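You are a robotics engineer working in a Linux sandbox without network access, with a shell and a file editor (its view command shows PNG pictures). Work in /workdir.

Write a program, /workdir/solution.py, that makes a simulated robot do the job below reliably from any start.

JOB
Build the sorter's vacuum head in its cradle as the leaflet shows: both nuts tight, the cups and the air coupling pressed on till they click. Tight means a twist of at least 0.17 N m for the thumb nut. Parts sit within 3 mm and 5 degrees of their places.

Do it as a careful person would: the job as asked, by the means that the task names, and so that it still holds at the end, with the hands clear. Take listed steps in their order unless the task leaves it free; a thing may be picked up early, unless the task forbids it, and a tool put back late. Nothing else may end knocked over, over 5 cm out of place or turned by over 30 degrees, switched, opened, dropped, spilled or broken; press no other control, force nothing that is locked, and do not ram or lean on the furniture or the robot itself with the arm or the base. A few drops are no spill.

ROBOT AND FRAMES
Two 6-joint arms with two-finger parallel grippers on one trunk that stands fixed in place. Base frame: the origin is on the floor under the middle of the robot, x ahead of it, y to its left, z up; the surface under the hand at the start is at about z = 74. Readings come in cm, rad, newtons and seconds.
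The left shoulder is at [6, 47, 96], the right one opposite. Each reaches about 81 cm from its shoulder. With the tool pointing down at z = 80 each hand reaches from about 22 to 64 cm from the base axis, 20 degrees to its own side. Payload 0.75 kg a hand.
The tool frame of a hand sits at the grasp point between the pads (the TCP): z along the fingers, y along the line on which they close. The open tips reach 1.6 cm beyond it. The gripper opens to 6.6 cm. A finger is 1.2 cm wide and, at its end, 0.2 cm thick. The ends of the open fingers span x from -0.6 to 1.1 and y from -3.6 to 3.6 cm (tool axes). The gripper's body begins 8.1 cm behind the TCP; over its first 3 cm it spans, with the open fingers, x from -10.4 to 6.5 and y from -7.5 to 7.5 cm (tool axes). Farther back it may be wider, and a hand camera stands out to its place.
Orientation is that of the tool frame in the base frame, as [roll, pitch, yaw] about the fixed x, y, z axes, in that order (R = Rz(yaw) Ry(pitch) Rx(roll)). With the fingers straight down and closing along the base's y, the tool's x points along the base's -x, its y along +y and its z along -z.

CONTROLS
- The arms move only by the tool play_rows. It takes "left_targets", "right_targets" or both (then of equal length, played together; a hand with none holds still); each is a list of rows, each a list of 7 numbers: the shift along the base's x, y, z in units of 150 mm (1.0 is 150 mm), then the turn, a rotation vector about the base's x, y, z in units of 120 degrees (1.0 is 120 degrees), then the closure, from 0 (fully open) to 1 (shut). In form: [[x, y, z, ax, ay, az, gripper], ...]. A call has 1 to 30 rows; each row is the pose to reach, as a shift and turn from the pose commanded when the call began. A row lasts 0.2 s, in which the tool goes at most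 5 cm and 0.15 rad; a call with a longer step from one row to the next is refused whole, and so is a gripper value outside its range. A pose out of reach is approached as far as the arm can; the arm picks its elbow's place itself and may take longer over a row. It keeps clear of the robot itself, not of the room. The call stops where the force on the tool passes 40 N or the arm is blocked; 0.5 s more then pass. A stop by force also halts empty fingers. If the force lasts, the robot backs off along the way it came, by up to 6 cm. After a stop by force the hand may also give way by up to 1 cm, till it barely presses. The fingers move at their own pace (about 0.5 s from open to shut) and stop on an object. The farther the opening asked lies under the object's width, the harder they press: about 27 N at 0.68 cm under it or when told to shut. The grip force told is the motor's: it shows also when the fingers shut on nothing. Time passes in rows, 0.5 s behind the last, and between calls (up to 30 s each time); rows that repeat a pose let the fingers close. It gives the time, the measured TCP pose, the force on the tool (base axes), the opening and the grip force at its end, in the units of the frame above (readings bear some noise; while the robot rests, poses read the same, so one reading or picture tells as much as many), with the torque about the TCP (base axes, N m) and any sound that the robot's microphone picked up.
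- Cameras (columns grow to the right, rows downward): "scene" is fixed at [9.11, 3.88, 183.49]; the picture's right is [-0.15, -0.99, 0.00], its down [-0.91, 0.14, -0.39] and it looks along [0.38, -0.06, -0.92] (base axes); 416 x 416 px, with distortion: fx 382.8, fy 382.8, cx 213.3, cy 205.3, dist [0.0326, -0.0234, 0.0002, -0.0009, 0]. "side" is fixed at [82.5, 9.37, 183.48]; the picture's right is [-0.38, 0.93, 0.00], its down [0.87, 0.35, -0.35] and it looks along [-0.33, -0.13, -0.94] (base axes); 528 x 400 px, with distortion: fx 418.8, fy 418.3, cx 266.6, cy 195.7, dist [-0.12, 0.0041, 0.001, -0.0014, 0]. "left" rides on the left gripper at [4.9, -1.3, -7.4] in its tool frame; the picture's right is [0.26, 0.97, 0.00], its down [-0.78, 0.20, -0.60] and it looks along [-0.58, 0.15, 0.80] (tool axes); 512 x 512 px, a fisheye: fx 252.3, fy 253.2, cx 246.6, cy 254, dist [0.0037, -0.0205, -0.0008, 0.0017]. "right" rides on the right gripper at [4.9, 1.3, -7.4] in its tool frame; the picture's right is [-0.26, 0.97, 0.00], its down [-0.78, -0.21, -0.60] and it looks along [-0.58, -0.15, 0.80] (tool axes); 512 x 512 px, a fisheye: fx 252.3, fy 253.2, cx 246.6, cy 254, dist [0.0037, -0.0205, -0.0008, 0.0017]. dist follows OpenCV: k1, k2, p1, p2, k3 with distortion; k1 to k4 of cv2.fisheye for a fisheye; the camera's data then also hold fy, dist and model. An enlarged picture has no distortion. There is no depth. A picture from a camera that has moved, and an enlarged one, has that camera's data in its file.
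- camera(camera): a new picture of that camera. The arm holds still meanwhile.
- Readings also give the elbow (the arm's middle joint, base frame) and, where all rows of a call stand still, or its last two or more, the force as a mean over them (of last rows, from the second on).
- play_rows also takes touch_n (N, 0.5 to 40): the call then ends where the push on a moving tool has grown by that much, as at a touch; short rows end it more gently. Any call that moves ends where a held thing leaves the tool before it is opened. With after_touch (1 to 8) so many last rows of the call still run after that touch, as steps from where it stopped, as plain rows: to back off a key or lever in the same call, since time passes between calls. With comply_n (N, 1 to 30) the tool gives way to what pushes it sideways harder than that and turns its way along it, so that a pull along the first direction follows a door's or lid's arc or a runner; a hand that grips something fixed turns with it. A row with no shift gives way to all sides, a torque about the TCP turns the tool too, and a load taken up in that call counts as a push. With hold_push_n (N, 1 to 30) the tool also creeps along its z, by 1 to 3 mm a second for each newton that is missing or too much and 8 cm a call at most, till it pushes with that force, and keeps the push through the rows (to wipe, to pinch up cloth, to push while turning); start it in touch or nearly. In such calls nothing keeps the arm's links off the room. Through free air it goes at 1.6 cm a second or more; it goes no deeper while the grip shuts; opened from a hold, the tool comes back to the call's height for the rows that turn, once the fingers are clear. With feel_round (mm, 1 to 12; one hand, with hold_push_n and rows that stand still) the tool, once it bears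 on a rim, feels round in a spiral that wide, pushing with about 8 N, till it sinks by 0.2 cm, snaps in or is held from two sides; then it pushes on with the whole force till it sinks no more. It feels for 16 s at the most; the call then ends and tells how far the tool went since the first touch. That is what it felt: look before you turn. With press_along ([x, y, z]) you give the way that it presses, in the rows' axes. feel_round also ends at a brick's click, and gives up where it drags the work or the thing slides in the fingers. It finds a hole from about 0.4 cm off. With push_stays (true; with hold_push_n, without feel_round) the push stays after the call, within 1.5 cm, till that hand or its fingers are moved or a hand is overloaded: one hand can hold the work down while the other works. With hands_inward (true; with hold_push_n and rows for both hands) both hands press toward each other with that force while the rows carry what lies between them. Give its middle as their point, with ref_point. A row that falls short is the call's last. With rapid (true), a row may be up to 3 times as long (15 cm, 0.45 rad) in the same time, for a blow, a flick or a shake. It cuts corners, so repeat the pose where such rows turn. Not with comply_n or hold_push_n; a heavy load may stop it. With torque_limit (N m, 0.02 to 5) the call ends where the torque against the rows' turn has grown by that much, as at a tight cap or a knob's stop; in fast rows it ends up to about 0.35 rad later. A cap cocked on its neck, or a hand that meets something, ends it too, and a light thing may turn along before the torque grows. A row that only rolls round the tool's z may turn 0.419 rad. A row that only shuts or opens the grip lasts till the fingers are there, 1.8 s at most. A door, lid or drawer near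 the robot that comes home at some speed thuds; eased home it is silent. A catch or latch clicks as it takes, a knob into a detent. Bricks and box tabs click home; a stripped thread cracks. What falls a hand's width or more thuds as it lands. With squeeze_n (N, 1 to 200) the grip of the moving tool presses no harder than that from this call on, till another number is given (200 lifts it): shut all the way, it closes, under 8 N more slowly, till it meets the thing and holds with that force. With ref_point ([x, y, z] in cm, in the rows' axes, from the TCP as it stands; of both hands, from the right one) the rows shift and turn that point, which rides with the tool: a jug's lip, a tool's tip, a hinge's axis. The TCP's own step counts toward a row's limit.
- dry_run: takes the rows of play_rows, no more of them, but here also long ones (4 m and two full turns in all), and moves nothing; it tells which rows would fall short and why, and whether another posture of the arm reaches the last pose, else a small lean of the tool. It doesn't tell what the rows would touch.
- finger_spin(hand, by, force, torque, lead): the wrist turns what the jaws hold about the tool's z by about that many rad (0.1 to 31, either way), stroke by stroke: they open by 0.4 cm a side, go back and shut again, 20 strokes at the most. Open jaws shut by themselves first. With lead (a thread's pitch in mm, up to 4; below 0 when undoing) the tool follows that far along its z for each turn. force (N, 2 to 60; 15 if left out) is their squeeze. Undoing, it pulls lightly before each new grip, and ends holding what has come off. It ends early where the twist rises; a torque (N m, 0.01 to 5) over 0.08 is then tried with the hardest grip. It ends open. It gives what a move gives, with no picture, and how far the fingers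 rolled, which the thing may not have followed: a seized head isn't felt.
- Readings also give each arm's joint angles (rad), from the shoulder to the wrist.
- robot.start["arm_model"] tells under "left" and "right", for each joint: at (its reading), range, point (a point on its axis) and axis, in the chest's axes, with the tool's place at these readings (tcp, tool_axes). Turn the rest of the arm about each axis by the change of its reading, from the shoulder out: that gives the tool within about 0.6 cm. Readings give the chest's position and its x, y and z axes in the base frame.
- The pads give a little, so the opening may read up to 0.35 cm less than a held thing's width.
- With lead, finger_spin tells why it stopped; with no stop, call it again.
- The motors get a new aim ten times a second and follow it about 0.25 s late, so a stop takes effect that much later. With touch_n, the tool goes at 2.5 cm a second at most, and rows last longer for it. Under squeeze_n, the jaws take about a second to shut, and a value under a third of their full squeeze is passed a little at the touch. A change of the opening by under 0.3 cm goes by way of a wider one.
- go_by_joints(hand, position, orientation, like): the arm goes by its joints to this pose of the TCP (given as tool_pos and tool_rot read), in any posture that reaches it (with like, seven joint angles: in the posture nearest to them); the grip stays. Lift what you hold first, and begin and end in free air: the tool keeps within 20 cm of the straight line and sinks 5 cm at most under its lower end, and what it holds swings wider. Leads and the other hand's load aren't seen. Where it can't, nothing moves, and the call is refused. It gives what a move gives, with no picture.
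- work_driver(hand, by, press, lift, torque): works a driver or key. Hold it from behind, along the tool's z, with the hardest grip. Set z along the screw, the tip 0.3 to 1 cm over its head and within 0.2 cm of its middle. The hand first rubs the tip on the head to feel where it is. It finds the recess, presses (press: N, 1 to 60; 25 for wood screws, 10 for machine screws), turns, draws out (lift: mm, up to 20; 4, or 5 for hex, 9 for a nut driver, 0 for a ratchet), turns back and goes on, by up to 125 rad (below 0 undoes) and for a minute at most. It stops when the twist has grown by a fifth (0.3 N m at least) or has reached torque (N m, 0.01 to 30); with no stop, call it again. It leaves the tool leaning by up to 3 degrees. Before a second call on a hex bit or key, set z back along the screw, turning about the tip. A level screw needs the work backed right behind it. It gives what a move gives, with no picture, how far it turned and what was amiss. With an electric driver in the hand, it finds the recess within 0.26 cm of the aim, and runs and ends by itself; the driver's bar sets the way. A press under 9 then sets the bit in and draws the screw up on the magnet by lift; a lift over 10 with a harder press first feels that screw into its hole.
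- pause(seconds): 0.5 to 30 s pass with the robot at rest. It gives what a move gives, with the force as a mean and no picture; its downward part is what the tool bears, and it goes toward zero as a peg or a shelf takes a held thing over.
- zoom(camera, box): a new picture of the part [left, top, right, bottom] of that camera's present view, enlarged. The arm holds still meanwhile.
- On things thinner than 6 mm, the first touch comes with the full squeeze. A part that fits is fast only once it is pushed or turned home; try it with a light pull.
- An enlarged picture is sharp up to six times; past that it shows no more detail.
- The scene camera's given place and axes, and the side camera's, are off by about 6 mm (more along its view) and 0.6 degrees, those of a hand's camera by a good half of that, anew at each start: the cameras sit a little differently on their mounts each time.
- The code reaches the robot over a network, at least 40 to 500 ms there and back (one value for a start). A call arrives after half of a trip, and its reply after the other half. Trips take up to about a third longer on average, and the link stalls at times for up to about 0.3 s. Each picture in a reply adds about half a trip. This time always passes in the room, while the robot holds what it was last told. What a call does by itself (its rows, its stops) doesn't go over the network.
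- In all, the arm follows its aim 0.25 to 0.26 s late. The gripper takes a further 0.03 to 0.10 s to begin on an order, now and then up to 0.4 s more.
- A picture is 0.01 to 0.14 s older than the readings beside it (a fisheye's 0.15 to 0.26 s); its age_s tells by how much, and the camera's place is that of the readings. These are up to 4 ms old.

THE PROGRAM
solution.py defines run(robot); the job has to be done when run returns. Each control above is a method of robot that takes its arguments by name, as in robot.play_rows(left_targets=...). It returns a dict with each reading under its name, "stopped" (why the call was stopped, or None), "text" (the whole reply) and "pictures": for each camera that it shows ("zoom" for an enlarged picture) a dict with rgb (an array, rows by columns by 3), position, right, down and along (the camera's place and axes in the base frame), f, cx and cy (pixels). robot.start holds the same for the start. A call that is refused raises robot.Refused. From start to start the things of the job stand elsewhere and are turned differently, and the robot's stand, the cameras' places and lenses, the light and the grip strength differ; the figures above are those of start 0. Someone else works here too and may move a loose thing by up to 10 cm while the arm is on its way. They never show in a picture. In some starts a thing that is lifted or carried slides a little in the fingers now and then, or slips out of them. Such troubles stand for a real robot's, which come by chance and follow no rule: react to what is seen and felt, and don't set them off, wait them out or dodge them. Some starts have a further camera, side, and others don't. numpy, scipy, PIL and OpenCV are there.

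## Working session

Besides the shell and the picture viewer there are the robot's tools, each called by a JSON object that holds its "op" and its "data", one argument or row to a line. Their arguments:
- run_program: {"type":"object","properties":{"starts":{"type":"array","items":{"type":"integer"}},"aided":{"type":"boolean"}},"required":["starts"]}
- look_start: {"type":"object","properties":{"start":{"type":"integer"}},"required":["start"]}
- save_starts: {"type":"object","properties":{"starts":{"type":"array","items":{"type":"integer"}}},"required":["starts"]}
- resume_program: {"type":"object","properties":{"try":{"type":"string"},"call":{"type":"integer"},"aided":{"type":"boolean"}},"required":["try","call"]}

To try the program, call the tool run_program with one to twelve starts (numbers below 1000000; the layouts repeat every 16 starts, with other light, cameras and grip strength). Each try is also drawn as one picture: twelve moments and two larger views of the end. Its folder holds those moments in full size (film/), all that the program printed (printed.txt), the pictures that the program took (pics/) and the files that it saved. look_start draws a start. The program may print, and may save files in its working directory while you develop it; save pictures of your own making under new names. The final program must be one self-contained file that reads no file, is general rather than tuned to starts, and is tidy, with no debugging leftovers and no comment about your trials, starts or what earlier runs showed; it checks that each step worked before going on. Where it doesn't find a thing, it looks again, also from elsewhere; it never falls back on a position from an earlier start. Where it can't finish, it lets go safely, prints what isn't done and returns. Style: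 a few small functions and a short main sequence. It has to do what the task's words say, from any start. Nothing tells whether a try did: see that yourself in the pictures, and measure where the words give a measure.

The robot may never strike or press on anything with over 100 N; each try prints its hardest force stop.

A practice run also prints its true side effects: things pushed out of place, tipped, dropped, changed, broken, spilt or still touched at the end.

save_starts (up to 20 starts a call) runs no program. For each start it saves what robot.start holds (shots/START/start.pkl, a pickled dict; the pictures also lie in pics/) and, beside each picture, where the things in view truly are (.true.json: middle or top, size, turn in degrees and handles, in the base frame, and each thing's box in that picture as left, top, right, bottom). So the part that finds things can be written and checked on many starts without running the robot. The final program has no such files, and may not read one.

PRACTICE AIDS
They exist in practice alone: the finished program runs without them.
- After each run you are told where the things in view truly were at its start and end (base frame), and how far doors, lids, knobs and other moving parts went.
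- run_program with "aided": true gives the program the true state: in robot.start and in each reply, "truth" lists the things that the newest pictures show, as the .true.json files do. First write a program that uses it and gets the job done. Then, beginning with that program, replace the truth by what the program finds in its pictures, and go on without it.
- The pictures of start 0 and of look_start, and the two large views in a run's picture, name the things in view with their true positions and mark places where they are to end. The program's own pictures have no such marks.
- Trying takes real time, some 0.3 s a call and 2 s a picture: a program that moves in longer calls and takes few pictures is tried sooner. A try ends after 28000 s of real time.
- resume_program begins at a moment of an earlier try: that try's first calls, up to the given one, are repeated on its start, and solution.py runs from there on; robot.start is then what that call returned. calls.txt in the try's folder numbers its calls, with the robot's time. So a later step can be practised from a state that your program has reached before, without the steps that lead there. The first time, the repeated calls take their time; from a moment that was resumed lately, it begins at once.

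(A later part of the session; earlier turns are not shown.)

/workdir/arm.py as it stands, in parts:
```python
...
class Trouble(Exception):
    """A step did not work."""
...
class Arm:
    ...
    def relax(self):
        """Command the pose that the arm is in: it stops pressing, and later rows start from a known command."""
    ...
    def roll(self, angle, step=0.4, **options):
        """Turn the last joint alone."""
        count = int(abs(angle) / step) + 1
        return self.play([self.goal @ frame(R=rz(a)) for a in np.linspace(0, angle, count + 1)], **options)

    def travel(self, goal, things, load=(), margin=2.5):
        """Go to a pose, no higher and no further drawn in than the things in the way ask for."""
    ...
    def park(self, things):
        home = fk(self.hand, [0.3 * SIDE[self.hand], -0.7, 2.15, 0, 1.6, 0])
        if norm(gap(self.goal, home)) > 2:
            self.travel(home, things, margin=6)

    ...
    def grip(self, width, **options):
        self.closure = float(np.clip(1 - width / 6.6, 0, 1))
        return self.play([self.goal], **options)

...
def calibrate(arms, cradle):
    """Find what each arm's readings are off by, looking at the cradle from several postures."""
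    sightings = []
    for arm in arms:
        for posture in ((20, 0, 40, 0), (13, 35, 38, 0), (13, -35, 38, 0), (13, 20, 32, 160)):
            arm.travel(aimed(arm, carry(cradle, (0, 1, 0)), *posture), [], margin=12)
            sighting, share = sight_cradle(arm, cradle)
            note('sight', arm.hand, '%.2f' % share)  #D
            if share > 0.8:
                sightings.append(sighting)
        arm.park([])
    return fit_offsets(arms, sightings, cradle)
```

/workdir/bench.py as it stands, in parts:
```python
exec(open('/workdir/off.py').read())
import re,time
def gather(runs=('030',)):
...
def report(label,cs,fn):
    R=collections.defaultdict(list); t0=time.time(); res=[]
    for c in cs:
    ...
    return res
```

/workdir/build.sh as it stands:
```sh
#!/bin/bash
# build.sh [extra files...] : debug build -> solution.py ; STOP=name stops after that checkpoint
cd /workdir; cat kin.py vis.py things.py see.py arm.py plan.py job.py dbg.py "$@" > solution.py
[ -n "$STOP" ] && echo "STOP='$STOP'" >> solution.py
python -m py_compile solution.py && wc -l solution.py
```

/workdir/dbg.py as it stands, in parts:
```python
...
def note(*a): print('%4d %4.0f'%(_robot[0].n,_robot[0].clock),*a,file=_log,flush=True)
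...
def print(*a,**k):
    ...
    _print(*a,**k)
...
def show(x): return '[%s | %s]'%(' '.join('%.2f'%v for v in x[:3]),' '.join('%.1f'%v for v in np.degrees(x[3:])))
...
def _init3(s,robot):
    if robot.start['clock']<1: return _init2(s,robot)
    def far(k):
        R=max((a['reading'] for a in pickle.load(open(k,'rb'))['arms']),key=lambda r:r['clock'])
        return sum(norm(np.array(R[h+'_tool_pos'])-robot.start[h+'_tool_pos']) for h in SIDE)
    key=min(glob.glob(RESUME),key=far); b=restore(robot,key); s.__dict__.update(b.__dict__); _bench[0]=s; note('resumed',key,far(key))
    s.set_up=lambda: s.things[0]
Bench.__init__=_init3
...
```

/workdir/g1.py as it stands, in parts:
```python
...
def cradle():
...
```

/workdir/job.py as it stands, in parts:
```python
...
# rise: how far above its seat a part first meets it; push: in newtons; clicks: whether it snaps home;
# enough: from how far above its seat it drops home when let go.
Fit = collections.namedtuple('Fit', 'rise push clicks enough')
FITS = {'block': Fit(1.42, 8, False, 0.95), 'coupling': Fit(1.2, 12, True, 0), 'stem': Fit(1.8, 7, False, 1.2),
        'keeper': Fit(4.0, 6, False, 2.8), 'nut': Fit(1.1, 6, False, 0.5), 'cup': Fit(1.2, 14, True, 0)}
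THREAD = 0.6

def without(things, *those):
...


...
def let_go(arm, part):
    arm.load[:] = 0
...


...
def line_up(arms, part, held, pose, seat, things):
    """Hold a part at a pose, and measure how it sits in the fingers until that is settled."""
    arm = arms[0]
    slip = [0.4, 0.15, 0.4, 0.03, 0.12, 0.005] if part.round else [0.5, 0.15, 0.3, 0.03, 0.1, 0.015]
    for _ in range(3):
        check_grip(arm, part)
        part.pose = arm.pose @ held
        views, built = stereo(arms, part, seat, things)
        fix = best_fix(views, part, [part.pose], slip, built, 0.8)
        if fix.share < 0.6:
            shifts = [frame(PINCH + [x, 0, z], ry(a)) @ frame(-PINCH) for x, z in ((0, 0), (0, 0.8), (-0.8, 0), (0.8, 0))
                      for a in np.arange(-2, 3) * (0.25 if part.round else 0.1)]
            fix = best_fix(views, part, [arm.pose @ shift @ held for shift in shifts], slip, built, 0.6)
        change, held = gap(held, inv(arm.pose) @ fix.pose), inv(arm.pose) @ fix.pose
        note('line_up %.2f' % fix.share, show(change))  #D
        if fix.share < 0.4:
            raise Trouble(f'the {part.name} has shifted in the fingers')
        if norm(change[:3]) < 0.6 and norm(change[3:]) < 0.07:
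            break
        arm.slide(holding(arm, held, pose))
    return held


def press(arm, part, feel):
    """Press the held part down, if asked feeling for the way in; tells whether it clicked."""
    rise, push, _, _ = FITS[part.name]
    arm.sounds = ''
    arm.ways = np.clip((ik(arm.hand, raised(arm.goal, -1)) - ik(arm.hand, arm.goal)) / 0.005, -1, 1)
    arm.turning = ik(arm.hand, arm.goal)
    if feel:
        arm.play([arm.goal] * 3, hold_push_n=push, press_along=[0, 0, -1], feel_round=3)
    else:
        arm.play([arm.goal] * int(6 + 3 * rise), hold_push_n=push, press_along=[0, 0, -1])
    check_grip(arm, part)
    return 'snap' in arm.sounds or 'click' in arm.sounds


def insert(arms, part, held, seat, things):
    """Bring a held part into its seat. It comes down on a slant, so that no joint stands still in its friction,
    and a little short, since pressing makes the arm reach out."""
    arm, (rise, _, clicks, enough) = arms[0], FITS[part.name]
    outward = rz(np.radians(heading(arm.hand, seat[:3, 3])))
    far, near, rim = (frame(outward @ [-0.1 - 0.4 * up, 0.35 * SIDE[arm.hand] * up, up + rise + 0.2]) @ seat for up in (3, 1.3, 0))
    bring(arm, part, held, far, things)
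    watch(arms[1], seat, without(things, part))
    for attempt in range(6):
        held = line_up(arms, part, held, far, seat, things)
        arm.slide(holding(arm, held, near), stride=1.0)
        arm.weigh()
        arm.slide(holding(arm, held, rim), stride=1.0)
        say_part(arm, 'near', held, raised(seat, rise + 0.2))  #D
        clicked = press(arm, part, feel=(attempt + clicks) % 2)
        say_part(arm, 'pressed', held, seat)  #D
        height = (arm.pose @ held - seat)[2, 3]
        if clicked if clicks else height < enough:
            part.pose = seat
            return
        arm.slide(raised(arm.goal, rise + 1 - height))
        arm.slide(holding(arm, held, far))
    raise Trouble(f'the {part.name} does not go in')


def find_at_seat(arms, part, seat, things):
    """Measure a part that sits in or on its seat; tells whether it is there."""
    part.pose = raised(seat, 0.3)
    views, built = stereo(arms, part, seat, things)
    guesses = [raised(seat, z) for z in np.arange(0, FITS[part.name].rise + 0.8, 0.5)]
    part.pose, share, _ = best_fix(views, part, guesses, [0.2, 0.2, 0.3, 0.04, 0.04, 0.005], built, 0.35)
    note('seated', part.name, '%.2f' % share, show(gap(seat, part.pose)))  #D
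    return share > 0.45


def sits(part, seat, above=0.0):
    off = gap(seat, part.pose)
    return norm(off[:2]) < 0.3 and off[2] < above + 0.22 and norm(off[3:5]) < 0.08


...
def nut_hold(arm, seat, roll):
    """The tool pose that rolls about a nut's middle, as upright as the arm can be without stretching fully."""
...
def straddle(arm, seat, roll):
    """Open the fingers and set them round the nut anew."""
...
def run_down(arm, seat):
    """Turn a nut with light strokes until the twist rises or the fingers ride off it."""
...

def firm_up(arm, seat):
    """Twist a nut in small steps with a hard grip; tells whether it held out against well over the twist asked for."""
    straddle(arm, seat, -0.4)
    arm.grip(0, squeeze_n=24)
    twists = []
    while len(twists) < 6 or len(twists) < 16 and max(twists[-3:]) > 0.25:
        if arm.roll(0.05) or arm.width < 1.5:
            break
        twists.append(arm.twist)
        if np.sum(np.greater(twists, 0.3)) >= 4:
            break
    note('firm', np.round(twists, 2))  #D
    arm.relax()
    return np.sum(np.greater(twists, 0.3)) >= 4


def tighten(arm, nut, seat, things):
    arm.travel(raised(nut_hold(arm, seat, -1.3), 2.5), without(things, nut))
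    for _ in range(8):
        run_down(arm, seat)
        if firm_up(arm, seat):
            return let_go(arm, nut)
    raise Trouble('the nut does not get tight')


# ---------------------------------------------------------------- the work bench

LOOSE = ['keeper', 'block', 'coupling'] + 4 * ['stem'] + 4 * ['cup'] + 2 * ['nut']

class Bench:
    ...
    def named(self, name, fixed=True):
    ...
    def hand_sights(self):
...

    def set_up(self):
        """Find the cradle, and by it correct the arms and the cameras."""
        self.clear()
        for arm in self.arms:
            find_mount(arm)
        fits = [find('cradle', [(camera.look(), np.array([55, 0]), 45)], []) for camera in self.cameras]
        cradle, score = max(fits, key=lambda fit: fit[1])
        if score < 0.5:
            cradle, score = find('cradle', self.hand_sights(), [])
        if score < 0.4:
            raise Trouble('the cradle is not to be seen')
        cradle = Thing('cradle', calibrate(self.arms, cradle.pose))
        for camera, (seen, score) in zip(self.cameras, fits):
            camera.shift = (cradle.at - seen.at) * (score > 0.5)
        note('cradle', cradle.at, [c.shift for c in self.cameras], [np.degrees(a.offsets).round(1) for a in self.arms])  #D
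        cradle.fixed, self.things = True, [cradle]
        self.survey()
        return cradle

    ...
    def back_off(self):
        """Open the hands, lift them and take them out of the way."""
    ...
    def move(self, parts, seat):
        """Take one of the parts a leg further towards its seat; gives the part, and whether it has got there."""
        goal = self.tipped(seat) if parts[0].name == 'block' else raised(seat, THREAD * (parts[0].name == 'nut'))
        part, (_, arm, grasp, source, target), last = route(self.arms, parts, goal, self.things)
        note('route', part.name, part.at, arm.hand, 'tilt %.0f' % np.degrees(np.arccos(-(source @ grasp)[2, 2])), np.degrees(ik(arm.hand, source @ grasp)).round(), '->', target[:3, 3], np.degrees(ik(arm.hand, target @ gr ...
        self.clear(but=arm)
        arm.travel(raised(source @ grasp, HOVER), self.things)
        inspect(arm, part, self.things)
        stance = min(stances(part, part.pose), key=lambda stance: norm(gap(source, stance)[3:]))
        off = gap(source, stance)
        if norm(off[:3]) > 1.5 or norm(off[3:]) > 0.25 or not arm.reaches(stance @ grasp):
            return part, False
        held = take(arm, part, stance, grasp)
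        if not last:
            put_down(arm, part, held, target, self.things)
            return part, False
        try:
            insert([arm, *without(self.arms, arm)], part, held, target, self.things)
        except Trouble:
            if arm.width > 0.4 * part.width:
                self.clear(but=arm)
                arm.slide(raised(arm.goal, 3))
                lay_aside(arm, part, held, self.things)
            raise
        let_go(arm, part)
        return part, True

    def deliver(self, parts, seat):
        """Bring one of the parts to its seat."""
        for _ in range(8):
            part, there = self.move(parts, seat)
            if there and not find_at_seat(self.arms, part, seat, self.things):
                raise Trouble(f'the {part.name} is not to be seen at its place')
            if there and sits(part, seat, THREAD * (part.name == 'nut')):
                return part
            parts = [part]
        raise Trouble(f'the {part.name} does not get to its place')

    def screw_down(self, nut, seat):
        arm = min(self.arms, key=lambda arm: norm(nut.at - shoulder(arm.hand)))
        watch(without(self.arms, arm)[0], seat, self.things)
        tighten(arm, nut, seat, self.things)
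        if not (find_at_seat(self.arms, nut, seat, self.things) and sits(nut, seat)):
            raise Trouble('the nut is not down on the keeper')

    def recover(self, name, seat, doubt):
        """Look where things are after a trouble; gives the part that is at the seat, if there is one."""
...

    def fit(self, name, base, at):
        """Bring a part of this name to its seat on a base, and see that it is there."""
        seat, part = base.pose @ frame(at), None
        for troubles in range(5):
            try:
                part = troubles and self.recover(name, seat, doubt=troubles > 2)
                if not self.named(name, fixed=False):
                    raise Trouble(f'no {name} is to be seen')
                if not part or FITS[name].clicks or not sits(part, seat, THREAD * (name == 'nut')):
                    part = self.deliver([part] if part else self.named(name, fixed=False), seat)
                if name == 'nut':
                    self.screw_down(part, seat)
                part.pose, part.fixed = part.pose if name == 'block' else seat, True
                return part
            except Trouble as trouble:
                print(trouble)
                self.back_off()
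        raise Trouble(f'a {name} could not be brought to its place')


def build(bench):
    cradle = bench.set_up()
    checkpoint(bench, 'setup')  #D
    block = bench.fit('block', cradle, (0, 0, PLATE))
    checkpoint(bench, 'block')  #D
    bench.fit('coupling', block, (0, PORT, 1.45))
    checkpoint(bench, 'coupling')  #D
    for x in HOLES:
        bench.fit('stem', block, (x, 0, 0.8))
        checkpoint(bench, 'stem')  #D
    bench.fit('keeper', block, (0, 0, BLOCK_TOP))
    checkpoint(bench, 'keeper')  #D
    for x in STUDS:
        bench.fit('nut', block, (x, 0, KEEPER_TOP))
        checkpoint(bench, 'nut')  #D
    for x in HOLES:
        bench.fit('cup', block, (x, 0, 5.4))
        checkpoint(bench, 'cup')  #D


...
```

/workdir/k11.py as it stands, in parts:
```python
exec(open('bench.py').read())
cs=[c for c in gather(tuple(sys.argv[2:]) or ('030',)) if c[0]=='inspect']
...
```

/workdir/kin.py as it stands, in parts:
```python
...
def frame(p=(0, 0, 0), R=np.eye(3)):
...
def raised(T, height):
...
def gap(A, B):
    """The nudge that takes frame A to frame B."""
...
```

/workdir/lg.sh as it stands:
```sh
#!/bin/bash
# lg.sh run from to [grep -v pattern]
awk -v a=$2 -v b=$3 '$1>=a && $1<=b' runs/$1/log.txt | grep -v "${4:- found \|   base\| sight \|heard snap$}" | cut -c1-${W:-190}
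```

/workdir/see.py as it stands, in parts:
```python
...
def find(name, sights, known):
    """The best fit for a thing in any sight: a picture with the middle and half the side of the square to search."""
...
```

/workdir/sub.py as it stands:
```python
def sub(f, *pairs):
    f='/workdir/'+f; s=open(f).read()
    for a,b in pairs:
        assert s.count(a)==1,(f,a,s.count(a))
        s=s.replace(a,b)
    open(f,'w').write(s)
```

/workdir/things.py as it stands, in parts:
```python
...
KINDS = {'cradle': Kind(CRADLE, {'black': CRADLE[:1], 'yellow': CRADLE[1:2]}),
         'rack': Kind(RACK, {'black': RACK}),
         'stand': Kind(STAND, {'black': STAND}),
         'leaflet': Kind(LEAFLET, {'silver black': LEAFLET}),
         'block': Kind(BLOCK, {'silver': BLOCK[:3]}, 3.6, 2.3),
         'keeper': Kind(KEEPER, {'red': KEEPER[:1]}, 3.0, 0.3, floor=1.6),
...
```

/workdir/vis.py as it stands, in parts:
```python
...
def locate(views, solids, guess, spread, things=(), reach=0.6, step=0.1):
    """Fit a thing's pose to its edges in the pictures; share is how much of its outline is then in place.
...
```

```bash
cd /workdir; cat > /tmp/e.py <<'EOF'
import sys; sys.path.insert(0,'/workdir')
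from sub import sub
s=open('/workdir/job.py').read()
a=s.index('def firm_up('); b=s.index('# ---------------------------------------------------------------- the work bench')
s=s[:a]+'''def firm_up(arm, seat):
    """Twist a nut in small steps with a hard grip; gives the twists that it held out against."""
    straddle(arm, seat, -0.4)
    arm.grip(0, squeeze_n=24)
    twists = []
    while len(twists) < 14 and sum(twist > 0.42 for twist in twists) < 3 and not arm.roll(0.05) and arm.width > 2:
        twists.append(arm.twist)
    note('firm', np.round(twists, 2))  #D
    arm.relax()
    return twists


def tighten(arm, nut, seat, things):
    """The twist asked for is 0.17 N m; friction and noise add to the readings, so these must be about twice that."""
    arm.travel(raised(nut_hold(arm, seat, -1.3), 2.5), without(things, nut))
    twists, firm = [], []
    for _ in range(8):
        if max(twists, default=0) < 0.25:
            run_down(arm, seat)
        twists = firm_up(arm, seat)
        firm += [twist for twist in twists if twist > 0.3]
        if len(firm) >= 8 or sum(twist > 0.36 for twist in firm) >= 3:
            return let_go(arm, nut)
    raise Trouble('the nut does not get tight')


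'''+s[b:]
open('/workdir/job.py','w').write(s)
sub('job.py',
('''# enough: from how far above its seat it drops home when let go.
Fit = collections.namedtuple('Fit', 'rise push clicks enough')
FITS = {'block': Fit(1.42, 8, False, 0.95), 'coupling': Fit(1.2, 12, True, 0), 'stem': Fit(1.8, 7, False, 1.2),
        'keeper': Fit(4.0, 6, False, 2.8), 'nut': Fit(1.1, 6, False, 0.5), 'cup': Fit(1.2, 14, True, 0)}
''','''# enough: from how far above its goal it drops home when let go; slack: how far above its seat it may be seen then.
Fit = collections.namedtuple('Fit', 'rise push clicks enough slack')
FITS = {'block': Fit(1.42, 8, False, 0.95, 0.22), 'coupling': Fit(1.2, 12, True, 0, 0.22),
        'stem': Fit(1.8, 7, False, 1.2, 0.5), 'keeper': Fit(4.0, 6, False, 2.8, 0.3),
        'nut': Fit(1.1, 6, False, 0.5, 1.05), 'cup': Fit(1.2, 14, True, 0, 0.22)}
'''),
("    rise, push, _, _ = FITS[part.name]\n","    rise, push = FITS[part.name][:2]\n"),
("(rise, _, clicks, enough) = arms[0]","(rise, _, clicks, enough, _) = arms[0]"),
("    return share > 0.45\n","    return share > 0.5\n"),
('''def sits(part, seat, above=0.0):
    off = gap(seat, part.pose)
    return norm(off[:2]) < 0.3 and off[2] < above + 0.22 and norm(off[3:5]) < 0.08
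''','''def sits(part, seat, slack=None):
    off = gap(seat, part.pose)
    return norm(off[:2]) < 0.3 and off[2] < (slack or FITS[part.name].slack) and norm(off[3:5]) < 0.08
'''),
("if there and sits(part, seat, THREAD * (part.name == 'nut')):","if there and sits(part, seat):"),
("self.things) and sits(nut, seat)):","self.things) and sits(nut, seat, 0.22)):"),
("not sits(part, seat, THREAD * (name == 'nut')):","not sits(part, seat):"),
("if norm(off[:3]) > 1.5 or","if norm(off[:3]) > 1.2 or"),
)
EOF
python /tmp/e.py; cat > k14.py <<'EOF'
exec(open('bench.py').read())
cs=[c for c in gather() if c[0]=='line_up'][int(sys.argv[1])::2]
res=report('x',cs,lambda tag,name,views,guess,spread,others: locate(views,KINDS[name].solids,guess,spread,others,0.8))
for c,f in sorted(zip(cs,res),key=lambda x:x[1].share)[:6]: print(c[1],c[2][14:],'%.2f'%f.share,show(c[3]))
for c,f in zip(cs,res):
    if norm(c[3][:3])>0.55 or norm(c[3][3:])>0.09: print('BIG',c[1],c[2][14:],'%.2f'%f.share,show(c[3]))
EOF
export OMP_NUM_THREADS=1; (python k14.py 0 > /tmp/a0.txt 2>&1 & python k14.py 1 > /tmp/a1.txt 2>&1; wait); cat /tmp/a0.txt /tmp/a1.txt
```

```text
x              lbloc 0.86/0.83 lcoup 0.82/0.71 lcup 0.79/0.66 lkeep 0.81/0.64 lnut 0.71/0.51 lstem 0.89/0.65 6s
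nut 030_start5/o0315_measure.pkl 0.51 [0.11 0.07 -0.02 | -0.0 0.5 0.0]
nut 030_start2/o0371_measure.pkl 0.58 [0.20 0.08 -0.14 | -0.4 0.4 -0.0]
nut 030_start0/o0402_measure.pkl 0.60 [-0.13 0.06 -0.10 | 0.2 2.0 -0.1]
keeper 030_start3/o0268_measure.pkl 0.64 [0.20 -0.26 -0.50 | 0.1 4.2 -0.7]
stem 030_start2/o0176_measure.pkl 0.65 [0.51 0.16 -0.04 | 0.1 -1.8 0.1]
cup 030_start2/o0558_measure.pkl 0.66 [0.02 0.17 -0.32 | 0.4 -1.5 -0.1]
BIG nut 030_start1/o0398_measure.pkl 0.78 [0.14 0.05 0.01 | -1.3 -9.3 -0.0]
BIG keeper 030_start3/o0268_measure.pkl 0.64 [0.20 -0.26 -0.50 | 0.1 4.2 -0.7]
BIG cup 030_start3/o0654_measure.pkl 0.81 [-0.49 0.01 -0.25 | -0.4 0.2 0.0]
x              lbloc 0.84/0.79 lcoup 0.81/0.77 lcup 0.81/0.71 lkeep 0.85/0.81 lnut 0.75/0.58 lstem 0.90/0.80 6s
nut 030_start7/o0244_measure.pkl 0.58 [0.04 -0.11 -0.05 | 0.1 1.1 -0.0]
nut 030_start2/o0252_measure.pkl 0.68 [-0.05 -0.05 0.04 | -0.1 0.2 -0.0]
cup 030_start2/o0639_measure.pkl 0.71 [0.02 0.05 -0.33 | -0.4 -0.5 -0.1]
cup 030_start1/o0701_measure.pkl 0.71 [-0.05 0.05 -0.24 | -0.6 -0.4 -0.0]
cup 030_start0/o0521_measure.pkl 0.71 [-0.30 -0.11 -0.18 | 0.1 0.1 -0.0]
nut 030_start1/o0390_measure.pkl 0.72 [-0.07 -0.08 0.07 | 0.1 1.2 -0.0]
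BIG stem 030_start5/o0136_measure.pkl 0.90 [-0.47 0.01 -0.34 | -1.1 1.0 0.0]
BIG keeper 030_start6/o0248_measure.pkl 0.85 [0.39 -0.49 0.02 | 0.1 -0.7 -1.8]
```

```bash
cd /workdir; grep -h " sight " runs/030_start*/log.txt | awk '{printf "%s ", $5} END{print ""}'; cat > /tmp/e.py <<'EOF'
import sys; sys.path.insert(0,'/workdir')
from sub import sub
s=open('/workdir/job.py').read()
a=s.index('    def fit(self, name, base, at):'); b=s.index('def build(bench):')
s=s[:a]+'''    def mount(self, troubles, name, seat):
        part = troubles and self.recover(name, seat, doubt=troubles > 2)
        if not self.named(name, fixed=False):
            raise Trouble(f'no {name} is to be seen')
        if not part or FITS[name].clicks or not sits(part, seat):
            part = self.deliver([part] if part else self.named(name, fixed=False), seat)
        if name == 'nut':
            self.screw_down(part, seat)
        part.pose, part.fixed = part.pose if name == 'block' else seat, True
        return part

    def persist(self, step, *arguments):
        """Do a step, backing off and beginning anew after a trouble; the step is told how many there were."""
        for troubles in range(TRIES):
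            try:
                return step(troubles, *arguments)
            except Trouble as trouble:
                if troubles == TRIES - 1:
                    raise
                print(f'{trouble}; trying again')
                self.back_off()

    def fit(self, name, base, at):
        """Bring a part of this name to its seat on a base, and see that it is there."""
        return self.persist(self.mount, name, base.pose @ frame(at))


'''+s[b:]
open('/workdir/job.py','w').write(s)
sub('job.py',("    cradle = bench.set_up()\n","    cradle = bench.persist(bench.set_up)\n"),
("    def set_up(self):\n","    def set_up(self, troubles):\n"),
("        if score < 0.5:\n            cradle, score = find('cradle', self.hand_sights(), [])","        if score < 0.5 or troubles % 2:\n            cradle, score = find('cradle', self.hand_sights(), [])"),
("LOOSE = [","TRIES = 7\nLOOSE = ["),
("if fix.share < 0.6:","if fix.share < 0.7:"),
("            camera.shift = (cradle.at - seen.at) * (score > 0.5)","            camera.shift += (cradle.at - seen.at) * (score > 0.5)"))
sub('arm.py',("        arm.park([])\n    return fit_offsets","        arm.park([])\n        if sum(sighting[0] is arm for sighting in sightings) < 2:\n            raise Trouble(f'the {arm.hand} hand does not see the cradle well')\n    return fit_offsets"),("if share > 0.8:","if share > 0.75:"))
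sub('dbg.py',("s.set_up=lambda: s.things[0]","s.set_up=lambda troubles: s.things[0]"))
EOF
python /tmp/e.py; ./build.sh
```

```text
0.96 0.95 0.96 0.98 0.96 0.96 0.96 0.96 0.98 0.99 0.98 0.98 0.98 0.99 0.98 0.98 0.97 1.00 0.99 0.97 0.98 1.00 0.99 0.95 0.93 0.96 0.95 0.95 0.94 0.95 0.95 0.91 0.93 0.95 0.93 0.94 0.94 0.95 0.93 0.96 0.98 1.00 0.98 0.99 0.98 0.99 0.98 0.96 0.96 0.95 0.99 0.99 0.96 0.96 0.98 0.97 0.93 0.92 0.89 0.96 0.93 0.92 0.89 0.93 
1498 solution.py
```

{"op": "run_program", "data": {
  "starts": [8,9,10,11,12,13,14,15]
}}

```text
start 8: the program ran to its end; ended at 1198 s after 578 calls; force stops 0; side effects: none; picture: runs/034_start8/film.png
truly, at the start (base frame, cm): manifold block middle [41.1, 41.1, 76.4], turned -115.0 degrees; brass stem middle [63.0, -23.0, 77.3], turned -90.0 degrees; brass stem middle [63.0, -27.5, 77.3], turned -90.0 degrees; brass stem middle [63.0, -32.0, 77.3], turned -90.0 degrees; brass stem middle [63.0, -36.5, 77.3], turned -90.0 degrees; keeper plate middle [63.0, 33.0, 75.8], turned -90.0 degrees; suction cup middle [70.3, -14.9, 75.3], turned 39.0 degrees; suction cup middle [48.8, -9.3, 75.3], turned 112.0 degrees; suction cup middle [40.3, -10.3, 75.3], turned -46.0 degrees; suction cup middle [43.7, -46.8, 75.3], turned -179.0 degrees; thumb nut middle [46.1, -39.0, 75.1], turned -25.0 degrees; thumb nut middle [67.8, -36.8, 75.1], turned 169.0 degrees; air coupling middle [45.7, -32.9, 76.1], turned -176.0 degrees
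truly, at the end (base frame, cm): manifold block middle [59.1, 0.0, 77.6], turned -90.0 degrees; brass stem middle [57.1, 2.3, 78.9], turned -38.0 degrees; brass stem middle [57.1, -2.2, 78.9], turned -58.0 degrees; brass stem middle [57.1, -6.8, 78.9], turned -68.0 degrees; brass stem middle [57.1, 6.9, 78.9], turned -124.0 degrees; keeper plate middle [57.0, 0.0, 78.0], turned -90.0 degrees; suction cup middle [57.1, -6.8, 81.9], turned 68.0 degrees; suction cup middle [57.1, -2.2, 81.9], turned 80.0 degrees; suction cup middle [57.1, 6.9, 81.9], turned -26.0 degrees; suction cup middle [57.1, 2.3, 81.9], turned 61.0 degrees; thumb nut middle [57.1, 11.8, 79.4], turned -135.0 degrees; thumb nut middle [57.1, -11.8, 79.4], turned 151.0 degrees; air coupling middle [61.5, 0.0, 78.8], turned 73.0 degrees
[574 t=1181] The vacuum head is built.

start 9: the program ran to its end; ended at 1251 s after 636 calls; force stops 0; side effects: none; picture: runs/034_start9/film.png
truly, at the start (base frame, cm): manifold block middle [44.5, 35.7, 76.4], turned 111.0 degrees; brass stem middle [63.0, -23.0, 77.3], turned -90.0 degrees; brass stem middle [63.0, -27.5, 77.3], turned -90.0 degrees; brass stem middle [63.0, -32.0, 77.3], turned -90.0 degrees; brass stem middle [63.0, -36.5, 77.3], turned -90.0 degrees; keeper plate middle [63.0, 33.0, 75.8], turned -90.0 degrees; suction cup middle [35.5, -6.2, 75.3], turned 61.0 degrees; suction cup middle [46.8, -3.7, 75.3], turned 88.0 degrees; suction cup middle [53.2, -35.3, 75.3], turned -106.0 degrees; suction cup middle [41.6, -41.1, 75.3], turned 59.0 degrees; thumb nut middle [53.4, -29.1, 75.1], turned -128.0 degrees; thumb nut middle [68.7, -30.8, 75.1], turned -141.0 degrees; air coupling middle [75.2, -27.3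, 76.1], turned 165.0 degrees
truly, at the end (base frame, cm): manifold block middle [59.1, 0.1, 77.6], turned -90.0 degrees; brass stem middle [57.1, -6.8, 78.9], turned -79.0 degrees; brass stem middle [57.1, -2.2, 78.9], turned -69.0 degrees; brass stem middle [57.1, 2.4, 78.9], turned -126.0 degrees; brass stem middle [57.1, 7.0, 78.9], turned -124.0 degrees; keeper plate middle [57.0, 0.1, 78.0], turned -90.0 degrees; suction cup middle [57.1, 7.0, 81.9], turned 81.0 degrees; suction cup middle [57.1, -2.2, 81.9], turned 58.0 degrees; suction cup middle [57.1, 2.4, 81.9], turned 173.0 degrees; suction cup middle [57.1, -6.8, 81.9], turned -31.0 degrees; thumb nut middle [57.1, 11.9, 79.4], turned -118.0 degrees; thumb nut middle [57.1, -11.7, 79.4], turned -147.0 degrees; air coupling middle [61.5, 0.1, 78.8], turned 174.0 degrees
[633 t=1236] The vacuum head is built.

start 10: the program ran to its end; ended at 970 s after 568 calls; force stops 0; side effects: none; picture: runs/034_start10/film.png
truly, at the start (base frame, cm): manifold block middle [43.7, 28.2, 76.4], turned -86.0 degrees; brass stem middle [63.0, -23.0, 77.3], turned -90.0 degrees; brass stem middle [63.0, -27.5, 77.3], turned -90.0 degrees; brass stem middle [63.0, -32.0, 77.3], turned -90.0 degrees; brass stem middle [63.0, -36.5, 77.3], turned -90.0 degrees; keeper plate middle [63.0, 33.0, 75.8], turned -90.0 degrees; suction cup middle [36.2, -15.4, 75.3], turned 95.0 degrees; suction cup middle [50.7, 2.2, 75.3], turned 87.0 degrees; suction cup middle [40.6, -4.5, 75.3], turned 146.0 degrees; suction cup middle [53.3, -24.9, 75.3], turned -172.0 degrees; thumb nut middle [46.8, -2.7, 75.1], turned -95.0 degrees; thumb nut middle [75.8, -27.8, 75.1], turned -164.0 degrees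; air coupling middle [42.5, -39.0, 76.1], turned 16.0 degrees; leaflet middle [77.6, 6.1, 87.3], turned -92.0 degrees
truly, at the end (base frame, cm): manifold block middle [59.1, 0.0, 77.6], turned -90.0 degrees; brass stem middle [57.1, 6.9, 78.9], turned -9.0 degrees; brass stem middle [57.1, 2.3, 78.9], turned 10.0 degrees; brass stem middle [57.1, -2.3, 78.9], turned -40.0 degrees; brass stem middle [57.1, -6.9, 78.9], turned -56.0 degrees; keeper plate middle [57.1, 0.0, 78.0], turned -90.0 degrees; suction cup middle [57.1, -6.9, 81.9], turned -66.0 degrees; suction cup middle [57.1, 2.3, 81.9], turned 116.0 degrees; suction cup middle [57.1, 6.9, 81.9], turned 156.0 degrees; suction cup middle [57.1, -2.3, 81.9], turned -124.0 degrees; thumb nut middle [57.1, 11.8, 79.4], turned -132.0 degrees; thumb nut middle [57.1, -11.8, 79.4], turned 135.0 degrees; air coupling middle [61.5, 0.0, 78.8], turned 159.0 degrees
[565 t=956] The vacuum head is built.

start 11: the program ran to its end; ended at 1007 s after 573 calls; force stops 0; side effects: none; picture: runs/034_start11/film.png
truly, at the start (base frame, cm): manifold block middle [41.1, 28.7, 76.4], turned 134.0 degrees; brass stem middle [63.0, -23.0, 77.3], turned -90.0 degrees; brass stem middle [63.0, -27.5, 77.3], turned -90.0 degrees; brass stem middle [63.0, -32.0, 77.3], turned -90.0 degrees; brass stem middle [63.0, -36.5, 77.3], turned -90.0 degrees; keeper plate middle [63.0, 33.0, 75.8], turned -90.0 degrees; suction cup middle [68.3, -32.7, 75.3], turned -43.0 degrees; suction cup middle [42.1, 3.9, 75.3], turned 33.0 degrees; suction cup middle [40.0, -16.9, 75.3], turned -156.0 degrees; suction cup middle [56.8, -19.2, 75.3], turned -36.0 degrees; thumb nut middle [32.8, -22.2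, 75.1], turned 40.0 degrees; thumb nut middle [74.9, -36.2, 75.1], turned 114.0 degrees; air coupling middle [46.9, -8.3, 76.1], turned -12.0 degrees
truly, at the end (base frame, cm): manifold block middle [59.0, -0.1, 77.6], turned -90.0 degrees; brass stem middle [57.1, 6.9, 78.9], turned -3.0 degrees; brass stem middle [57.0, 2.3, 78.9], turned -36.0 degrees; brass stem middle [57.0, -2.3, 78.9], turned -56.0 degrees; brass stem middle [57.0, -6.9, 78.9], turned -56.0 degrees; keeper plate middle [57.0, -0.1, 78.0], turned -90.0 degrees; suction cup middle [57.0, -6.9, 81.9], turned 9.0 degrees; suction cup middle [57.1, 6.9, 81.9], turned 43.0 degrees; suction cup middle [57.0, 2.3, 81.9], turned -25.0 degrees; suction cup middle [57.0, -2.3, 81.9], turned -65.0 degrees; thumb nut middle [57.1, 11.8, 79.4], turned 40.0 degrees; thumb nut middle [56.9, -11.8, 79.4], turned 65.0 degrees; air coupling middle [61.4, -0.1, 78.8], turned 28.0 degrees
[570 t=992] The vacuum head is built.

start 12: the program ran to its end; ended at 1436 s after 801 calls; force stops 0; side effects: none; picture: runs/034_start12/film.png
truly, at the start (base frame, cm): manifold block middle [38.8, 40.4, 76.4], turned 24.0 degrees; brass stem middle [63.0, -23.0, 77.3], turned -90.0 degrees; brass stem middle [63.0, -27.5, 77.3], turned -90.0 degrees; brass stem middle [63.0, -32.0, 77.3], turned -90.0 degrees; brass stem middle [63.0, -36.5, 77.3], turned -90.0 degrees; keeper plate middle [63.0, 33.0, 75.8], turned -90.0 degrees; suction cup middle [44.5, -36.9, 75.3], turned -28.0 degrees; suction cup middle [52.2, -32.8, 75.3], turned 84.0 degrees; suction cup middle [72.9, -40.6, 75.3], turned 78.0 degrees; suction cup middle [73.7, -47.1, 75.3], turned -66.0 degrees; thumb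 nut middle [45.1, -8.4, 75.1], turned 136.0 degrees; thumb nut middle [54.3, -25.9, 75.1], turned -144.0 degrees; air coupling middle [58.4, -19.1, 76.1], turned 110.0 degrees
truly, at the end (base frame, cm): manifold block middle [59.0, 0.0, 77.6], turned -90.0 degrees; brass stem middle [57.0, 6.9, 78.9], turned -12.0 degrees; brass stem middle [57.0, 2.3, 78.9], turned 5.0 degrees; brass stem middle [57.0, -2.3, 78.9], turned -36.0 degrees; brass stem middle [57.0, -6.9, 78.9], turned -57.0 degrees; keeper plate middle [57.0, 0.0, 78.0], turned -90.0 degrees; suction cup middle [57.0, -2.3, 81.9], turned 124.0 degrees; suction cup middle [57.0, 2.3, 81.9], turned -126.0 degrees; suction cup middle [57.0, 6.9, 81.9], turned 147.0 degrees; suction cup middle [72.8, -40.8, 75.1], turned -29.0 degrees; thumb nut middle [57.1, 11.8, 79.4], turned 111.0 degrees; thumb nut middle [56.9, -11.8, 79.4], turned 166.0 degrees; air coupling middle [61.4, 0.0, 78.8], turned 160.0 degrees
[496 t=944] the cup is not where it was; trying again
[570 t=1081] no way to take the cup to its place; trying again
[599 t=1125] no way to take the cup to its place; trying again
[625 t=1159] no way to take the cup to its place; trying again
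[669 t=1234] no way to take the cup to its place; trying again
[713 t=1302] no way to take the cup to its place; trying again
[757 t=1370] no way to take the cup to its place; trying again
[801 t=1436] The vacuum head is not finished: no way to take the cup to its place.

start 13: the program ran to its end; ended at 1174 s after 656 calls; force stops 0; side effects: none; picture: runs/034_start13/film.png
truly, at the start (base frame, cm): manifold block middle [42.1, 20.3, 76.4], turned 4.0 degrees; brass stem middle [63.0, -27.5, 77.3], turned -90.0 degrees; brass stem middle [63.0, -32.0, 77.3], turned -90.0 degrees; brass stem middle [63.0, -36.5, 77.3], turned -90.0 degrees; keeper plate middle [63.0, 33.0, 75.8], turned -90.0 degrees; suction cup middle [40.0, -21.7, 75.3], turned -165.0 degrees; suction cup middle [58.6, -45.2, 75.3], turned 58.0 degrees; suction cup middle [38.4, -47.8, 75.3], turned -23.0 degrees; suction cup middle [49.0, -46.2, 75.3], turned -165.0 degrees; thumb nut middle [55.8, -35.1, 75.1], turned -23.0 degrees; thumb nut middle [50.7, -37.1, 75.1], turned -31.0 degrees; air coupling middle [47.7, -12.1, 76.1], turned -100.0 degrees
truly, at the end (base frame, cm): manifold block middle [58.9, 0.0, 77.6], turned -90.0 degrees; brass stem middle [56.9, 6.9, 78.9], turned -12.0 degrees; brass stem middle [56.9, 2.3, 78.9], turned 4.0 degrees; brass stem middle [56.9, -2.3, 78.9], turned -33.0 degrees; brass stem middle [56.9, -6.9, 78.9], turned -55.0 degrees; keeper plate middle [56.9, 0.0, 78.0], turned -90.0 degrees; suction cup middle [56.9, 6.9, 81.9], turned -16.0 degrees; suction cup middle [56.9, -2.3, 81.9], turned 58.0 degrees; suction cup middle [56.9, -6.9, 81.9], turned -132.0 degrees; suction cup middle [56.9, 2.3, 81.9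], turned 6.0 degrees; thumb nut middle [56.9, -11.8, 79.4], turned -12.0 degrees; thumb nut middle [56.9, 11.8, 79.4], turned -4.0 degrees; air coupling middle [61.3, 0.0, 78.8], turned -78.0 degrees
[57 t=95] the left arm did not get there: stopped in row 4 (left hand): the held thing left the tool; the commanded pose is now the measured one; trying again
[652 t=1160] The vacuum head is built.

start 14: the program ran to its end; ended at 1031 s after 585 calls; force stops 0; side effects: none; picture: runs/034_start14/film.png
truly, at the start (base frame, cm): manifold block middle [39.6, 22.7, 76.4], turned -136.0 degrees; brass stem middle [63.0, -23.0, 77.3], turned -90.0 degrees; brass stem middle [63.0, -27.5, 77.3], turned -90.0 degrees; brass stem middle [63.0, -32.0, 77.3], turned -90.0 degrees; brass stem middle [63.0, -36.5, 77.3], turned -90.0 degrees; keeper plate middle [63.0, 33.0, 75.8], turned -90.0 degrees; suction cup middle [45.7, -48.5, 75.3], turned 15.0 degrees; suction cup middle [65.0, -13.7, 75.3], turned -78.0 degrees; suction cup middle [40.6, 6.9, 75.3], turned -76.0 degrees; suction cup middle [36.9, -39.2, 75.3], turned 80.0 degrees; thumb nut middle [47.3, -11.5, 75.1], turned -161.0 degrees; thumb nut middle [45.3, -38.1, 75.1], turned -73.0 degrees; air coupling middle [38.5, -11.2, 76.1], turned 47.0 degrees
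truly, at the end (base frame, cm): manifold block middle [59.0, 0.0, 77.6], turned -90.0 degrees; brass stem middle [57.0, 6.8, 78.9], turned -1.0 degrees; brass stem middle [57.0, 2.3, 78.9], turned 3.0 degrees; brass stem middle [57.0, -2.3, 78.9], turned -51.0 degrees; brass stem middle [57.0, -6.9, 78.9], turned -56.0 degrees; keeper plate middle [56.9, -0.1, 78.0], turned -90.0 degrees; suction cup middle [57.0, 2.3, 81.9], turned 175.0 degrees; suction cup middle [57.0, -6.9, 81.9], turned -47.0 degrees; suction cup middle [57.0, 6.8, 81.9], turned -66.0 degrees; suction cup middle [57.0, -2.3, 81.9], turned -10.0 degrees; thumb nut middle [57.0, 11.8, 79.4], turned -134.0 degrees; thumb nut middle [57.0, -11.8, 79.4], turned -34.0 degrees; air coupling middle [61.4, 0.0, 78.8], turned 46.0 degrees
[582 t=1017] The vacuum head is built.

start 15: the program ran to its end; ended at 1286 s after 606 calls; force stops 2, the hardest at 40 N; side effects: none; picture: runs/034_start15/film.png
truly, at the start (base frame, cm): manifold block middle [37.8, 20.3, 76.4], turned 78.0 degrees; brass stem middle [63.0, -23.0, 77.3], turned -90.0 degrees; brass stem middle [63.0, -27.5, 77.3], turned -90.0 degrees; brass stem middle [63.0, -32.0, 77.3], turned -90.0 degrees; brass stem middle [63.0, -36.5, 77.3], turned -90.0 degrees; keeper plate middle [63.0, 33.0, 75.8], turned -90.0 degrees; suction cup middle [74.2, -36.8, 75.3], turned -5.0 degrees; suction cup middle [48.9, -8.3, 75.3], turned -128.0 degrees; suction cup middle [65.1, -10.8, 75.3], turned -42.0 degrees; suction cup middle [34.8, -18.7, 75.3], turned 26.0 degrees; thumb nut middle [44.7, -41.1, 75.1], turned -114.0 degrees; thumb nut middle [48.9, 8.6, 75.1], turned -87.0 degrees; air coupling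 middle [48.3, -30.7, 76.1], turned 37.0 degrees
truly, at the end (base frame, cm): manifold block middle [59.0, -0.1, 77.6], turned -90.0 degrees; brass stem middle [57.0, 2.2, 78.9], turned -38.0 degrees; brass stem middle [57.0, -7.0, 78.9], turned -65.0 degrees; brass stem middle [57.0, -2.4, 78.9], turned -69.0 degrees; brass stem middle [57.1, 6.8, 78.9], turned -122.0 degrees; keeper plate middle [57.0, -0.1, 78.0], turned -90.0 degrees; suction cup middle [57.0, 2.2, 81.9], turned 15.0 degrees; suction cup middle [57.1, 6.8, 81.9], turned -118.0 degrees; suction cup middle [57.0, -7.0, 81.9], turned 27.0 degrees; suction cup middle [57.0, -2.4, 81.9], turned -134.0 degrees; thumb nut middle [57.0, -11.9, 79.4], turned -167.0 degrees; thumb nut middle [57.1, 11.7, 79.4], turned -107.0 degrees; air coupling middle [61.4, -0.1, 78.8], turned -73.0 degrees
[74 t=158] the left arm did not get there: stopped in row 3 (left hand): the force on the tool passed its limit at 40 N (the readings are from after the stop); the commanded pose is now the measured one; trying again
[603 t=1270] The vacuum head is built.
```

```bash
cd /workdir; W=190 ./lg.sh 034_start12 470 630 "   base\| sight \|heard snap$"; echo; W=190 ./lg.sh 034_start15 40 105
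```

```text
 470  893 inspect cup [-0.20 -0.59 -0.21 | -0.0 0.1 0.0] 1.00^ 0.94^ 0.49L 0.48L 0.46L
 474  899 down r [0.14 0.06 0.26 | 0.0 -0.5 0.2] F [-5 -1  4] w 4.28 
 475  900 shut r [0.13 -0.01 0.16 | -0.0 -0.5 0.1] F [-6 -1  3] w 2.7 
 480  913 line_up 0.83 [-0.09 0.07 0.00 | 1.5 0.3 0.0]
 482  917 near r [-0.18 -0.04 -0.11 | -0.0 0.1 0.2] F [-14   0   2] w 2.7 
 484  921 pressed r [0.39 0.04 0.00 | -0.3 -1.4 0.2] F [-3 -1 -1] w 2.68 went: [0.28, 0.38, -0.12] / heard: snap / stopped in row 3 (right): SANK
 490  926 seated cup 0.88 [0.01 0.00 0.00 | 0.0 0.1 0.0]
 490  926 == done cup real 1108
 490  926 route cup [ 73.3 -47.2  74. ] right tilt 40 [  5.  59.  60. -34.  28.  50.] -> [56.61  1.83 80.53] [45. 57. 50. -6. 34.  8.] True 2.4
 494  941 inspect cup [-0.69 2.61 -0.27 | 0.8 -0.1 0.0] 0.93^ 0.25L 0.25L 0.24L 0.23L
 494  941 route cup [ 72.61 -44.59  73.73] right tilt 40 [  7.  58.  62. -37.  28.  55.] -> [56.61  1.83 80.53] [45. 57. 50. -6. 34.  8.] True 2.4
 496  944 inspect cup [0.12 4.34 0.98 | 74.9 51.6 -93.1] 0.16L 0.14U 0.13L 0.13L 0.11U
 496  944 !! the cup is not where it was; trying again
 502  966 seated cup 0.11 [-0.06 0.05 1.10 | 3.2 2.3 0.0]
 522  979 found cup [ 51.9 -33.1  74. ] 0.92 up 1.0 yaw 0
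 522  979 found cup [ 44.3 -37.3  74. ] 0.91 up 1.0 yaw 0
 522  979 found cup [ 72.4  -42.11  74.9 ] 0.77 up 0.2 yaw 90
 522  979 route cup [ 51.9 -33.1  74. ] right tilt 40 [ 28.  63.  51. -26.  97. 142.] -> [56.61  1.83 80.53] [45. 57. 50. -6. 34.  8.] True 2.5
 524  992 inspect cup [-0.39 -0.27 -0.18 | -0.0 0.3 0.0] 1.02^ 0.96^ 0.30L 0.29L 0.28L
 528  998 down r [0.00 0.15 0.02 | 0.3 0.1 0.2] F [-9 -5  2] w 4.28 
 529 1000 shut r [0.10 0.08 -0.01 | 0.1 -0.4 0.2] F [-10  -5   3] w 2.64 
 535 1015 line_up 0.80 [-0.02 0.17 0.03 | 0.4 0.3 0.0]
 537 1019 near r [-0.05 0.02 0.06 | -0.3 -0.1 -0.3] F [-11   0   2] w 2.64 
 539 1024 pressed r [0.58 0.12 -0.02 | -0.1 -2.2 -0.2] F [ 2  0 -2] w 2.62 went: [0.33, 0.24, -0.12] / heard: snap / stopped in row 3 (right): SANK
 545 1029 seated cup 0.88 [-0.00 0.01 -0.02 | -0.1 0.1 0.0]
 545 1029 == done cup real 1215
 545 1029 route cup [ 44.3 -37.3  74. ] right tilt 30 [ 25.  41.  92. -22.  70. 147.] -> [56.57 -2.77 80.54] [41. 55. 50. -1. 45.  2.] True 2.3
 549 1045 inspect cup [-0.51 -0.14 -0.17 | -0.0 0.3 0.0] 1.02^ 0.96^ 0.27L 0.26L 0.26L
 553 1051 down r [0.01 0.02 -0.00 | 0.2 -0.1 0.1] F [1 0 3] w 4.29 
 554 1052 shut r [0.04 -0.05 -0.05 | -0.0 -0.2 0.2] F [0 0 3] w 2.56 
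 560 1067 line_up 0.84 [-0.23 0.00 -0.15 | -0.8 0.1 -0.0]
 562 1072 near r [-0.36 -0.02 -0.02 | 0.1 0.2 0.1] F [-11   0   1] w 2.56 
 564 1076 pressed r [0.35 -0.01 -0.22 | 0.3 -1.8 0.1] F [8 1 2] w 2.55 went: [0.29, 0.26, -0.11] / heard: snap / stopped in row 3 (right): SANK
 570 1081 seated cup 0.90 [-0.00 0.01 -0.01 | 0.0 0.1 0.0]
 570 1081 == done cup real 1269
 570 1081 !! no way to take the cup to its place; trying again
 578 1112 seated cup 0.11 [0.22 0.01 1.02 | 4.0 -1.2 -0.0]
 599 1125 found cup [ 72.4  -42.11  74.9 ] 0.77 up 0.2 yaw 90
 599 1125 !! no way to take the cup to its place; trying again
 604 1146 seated cup 0.11 [0.10 0.16 1.54 | 0.1 0.5 -0.0]
 625 1159 found cup [ 72.4  -42.11  74.9 ] 0.77 up 0.2 yaw 90
 625 1159 !! no way to take the cup to its place; trying again
 630 1182 seated cup 0.11 [0.07 0.14 1.53 | -0.4 0.8 -0.0]

  48   84 furnish leaflet [72.05 10.66 74.  ] 0.78
  48   84 furnish rack [ 63.2 -32.1  74. ] 0.75
  48   84 == done setup real 87
  48   84 route block [39.5  20.25 74.  ] left tilt 40 [-53.  51.  76.  29.  83.  37.] -> [57.04  0.42 75.32] [ -33.   69.   37.  -39.   54. -103.] True 4.5
  50  106 inspect block [0.14 0.04 -0.04 | -0.3 0.4 0.3] 0.96^ 0.96^ 0.96^
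  54  112 down l [0.06 -0.12 0.15 | -0.5 -0.1 0.2] F [-2  4  3] w 5.0 
  55  114 shut l [0.07 -0.12 0.14 | -0.5 -0.0 0.2] F [-4  4  6] w 3.59 
  61  133 line_up 0.81 [0.28 0.02 -0.54 | -0.4 1.2 0.1]
  64  136 line_up 0.86 [-0.07 -0.24 -0.28 | 0.1 -0.1 0.1]
  66  141 near l [-0.11 -0.02 -0.05 | 0.3 0.2 -0.3] F [-16  -3  -2] w 3.56 
  68  145 pressed l [0.44 0.02 1.09 | -0.4 -1.4 0.1] F [-11  -2  -5] w 3.56 
  74  158 !! the left arm did not get there: stopped in row 3 (left hand): the force on the tool passed its limit at 40 N (the readings are from after the stop); the commanded pose is now th
  83  182 seated block 0.94 [0.06 -0.03 -0.06 | 0.2 -0.1 -0.1]
 103  196 == done block real 185
 103  196 route coupling [ 48.2 -30.9  74. ] right tilt 45 [   9.   60.   57.   27.   99. -146.] -> [61.41  0.36 76.57] [41. 65. 43. -2. 27.  2.] True 3.0
```

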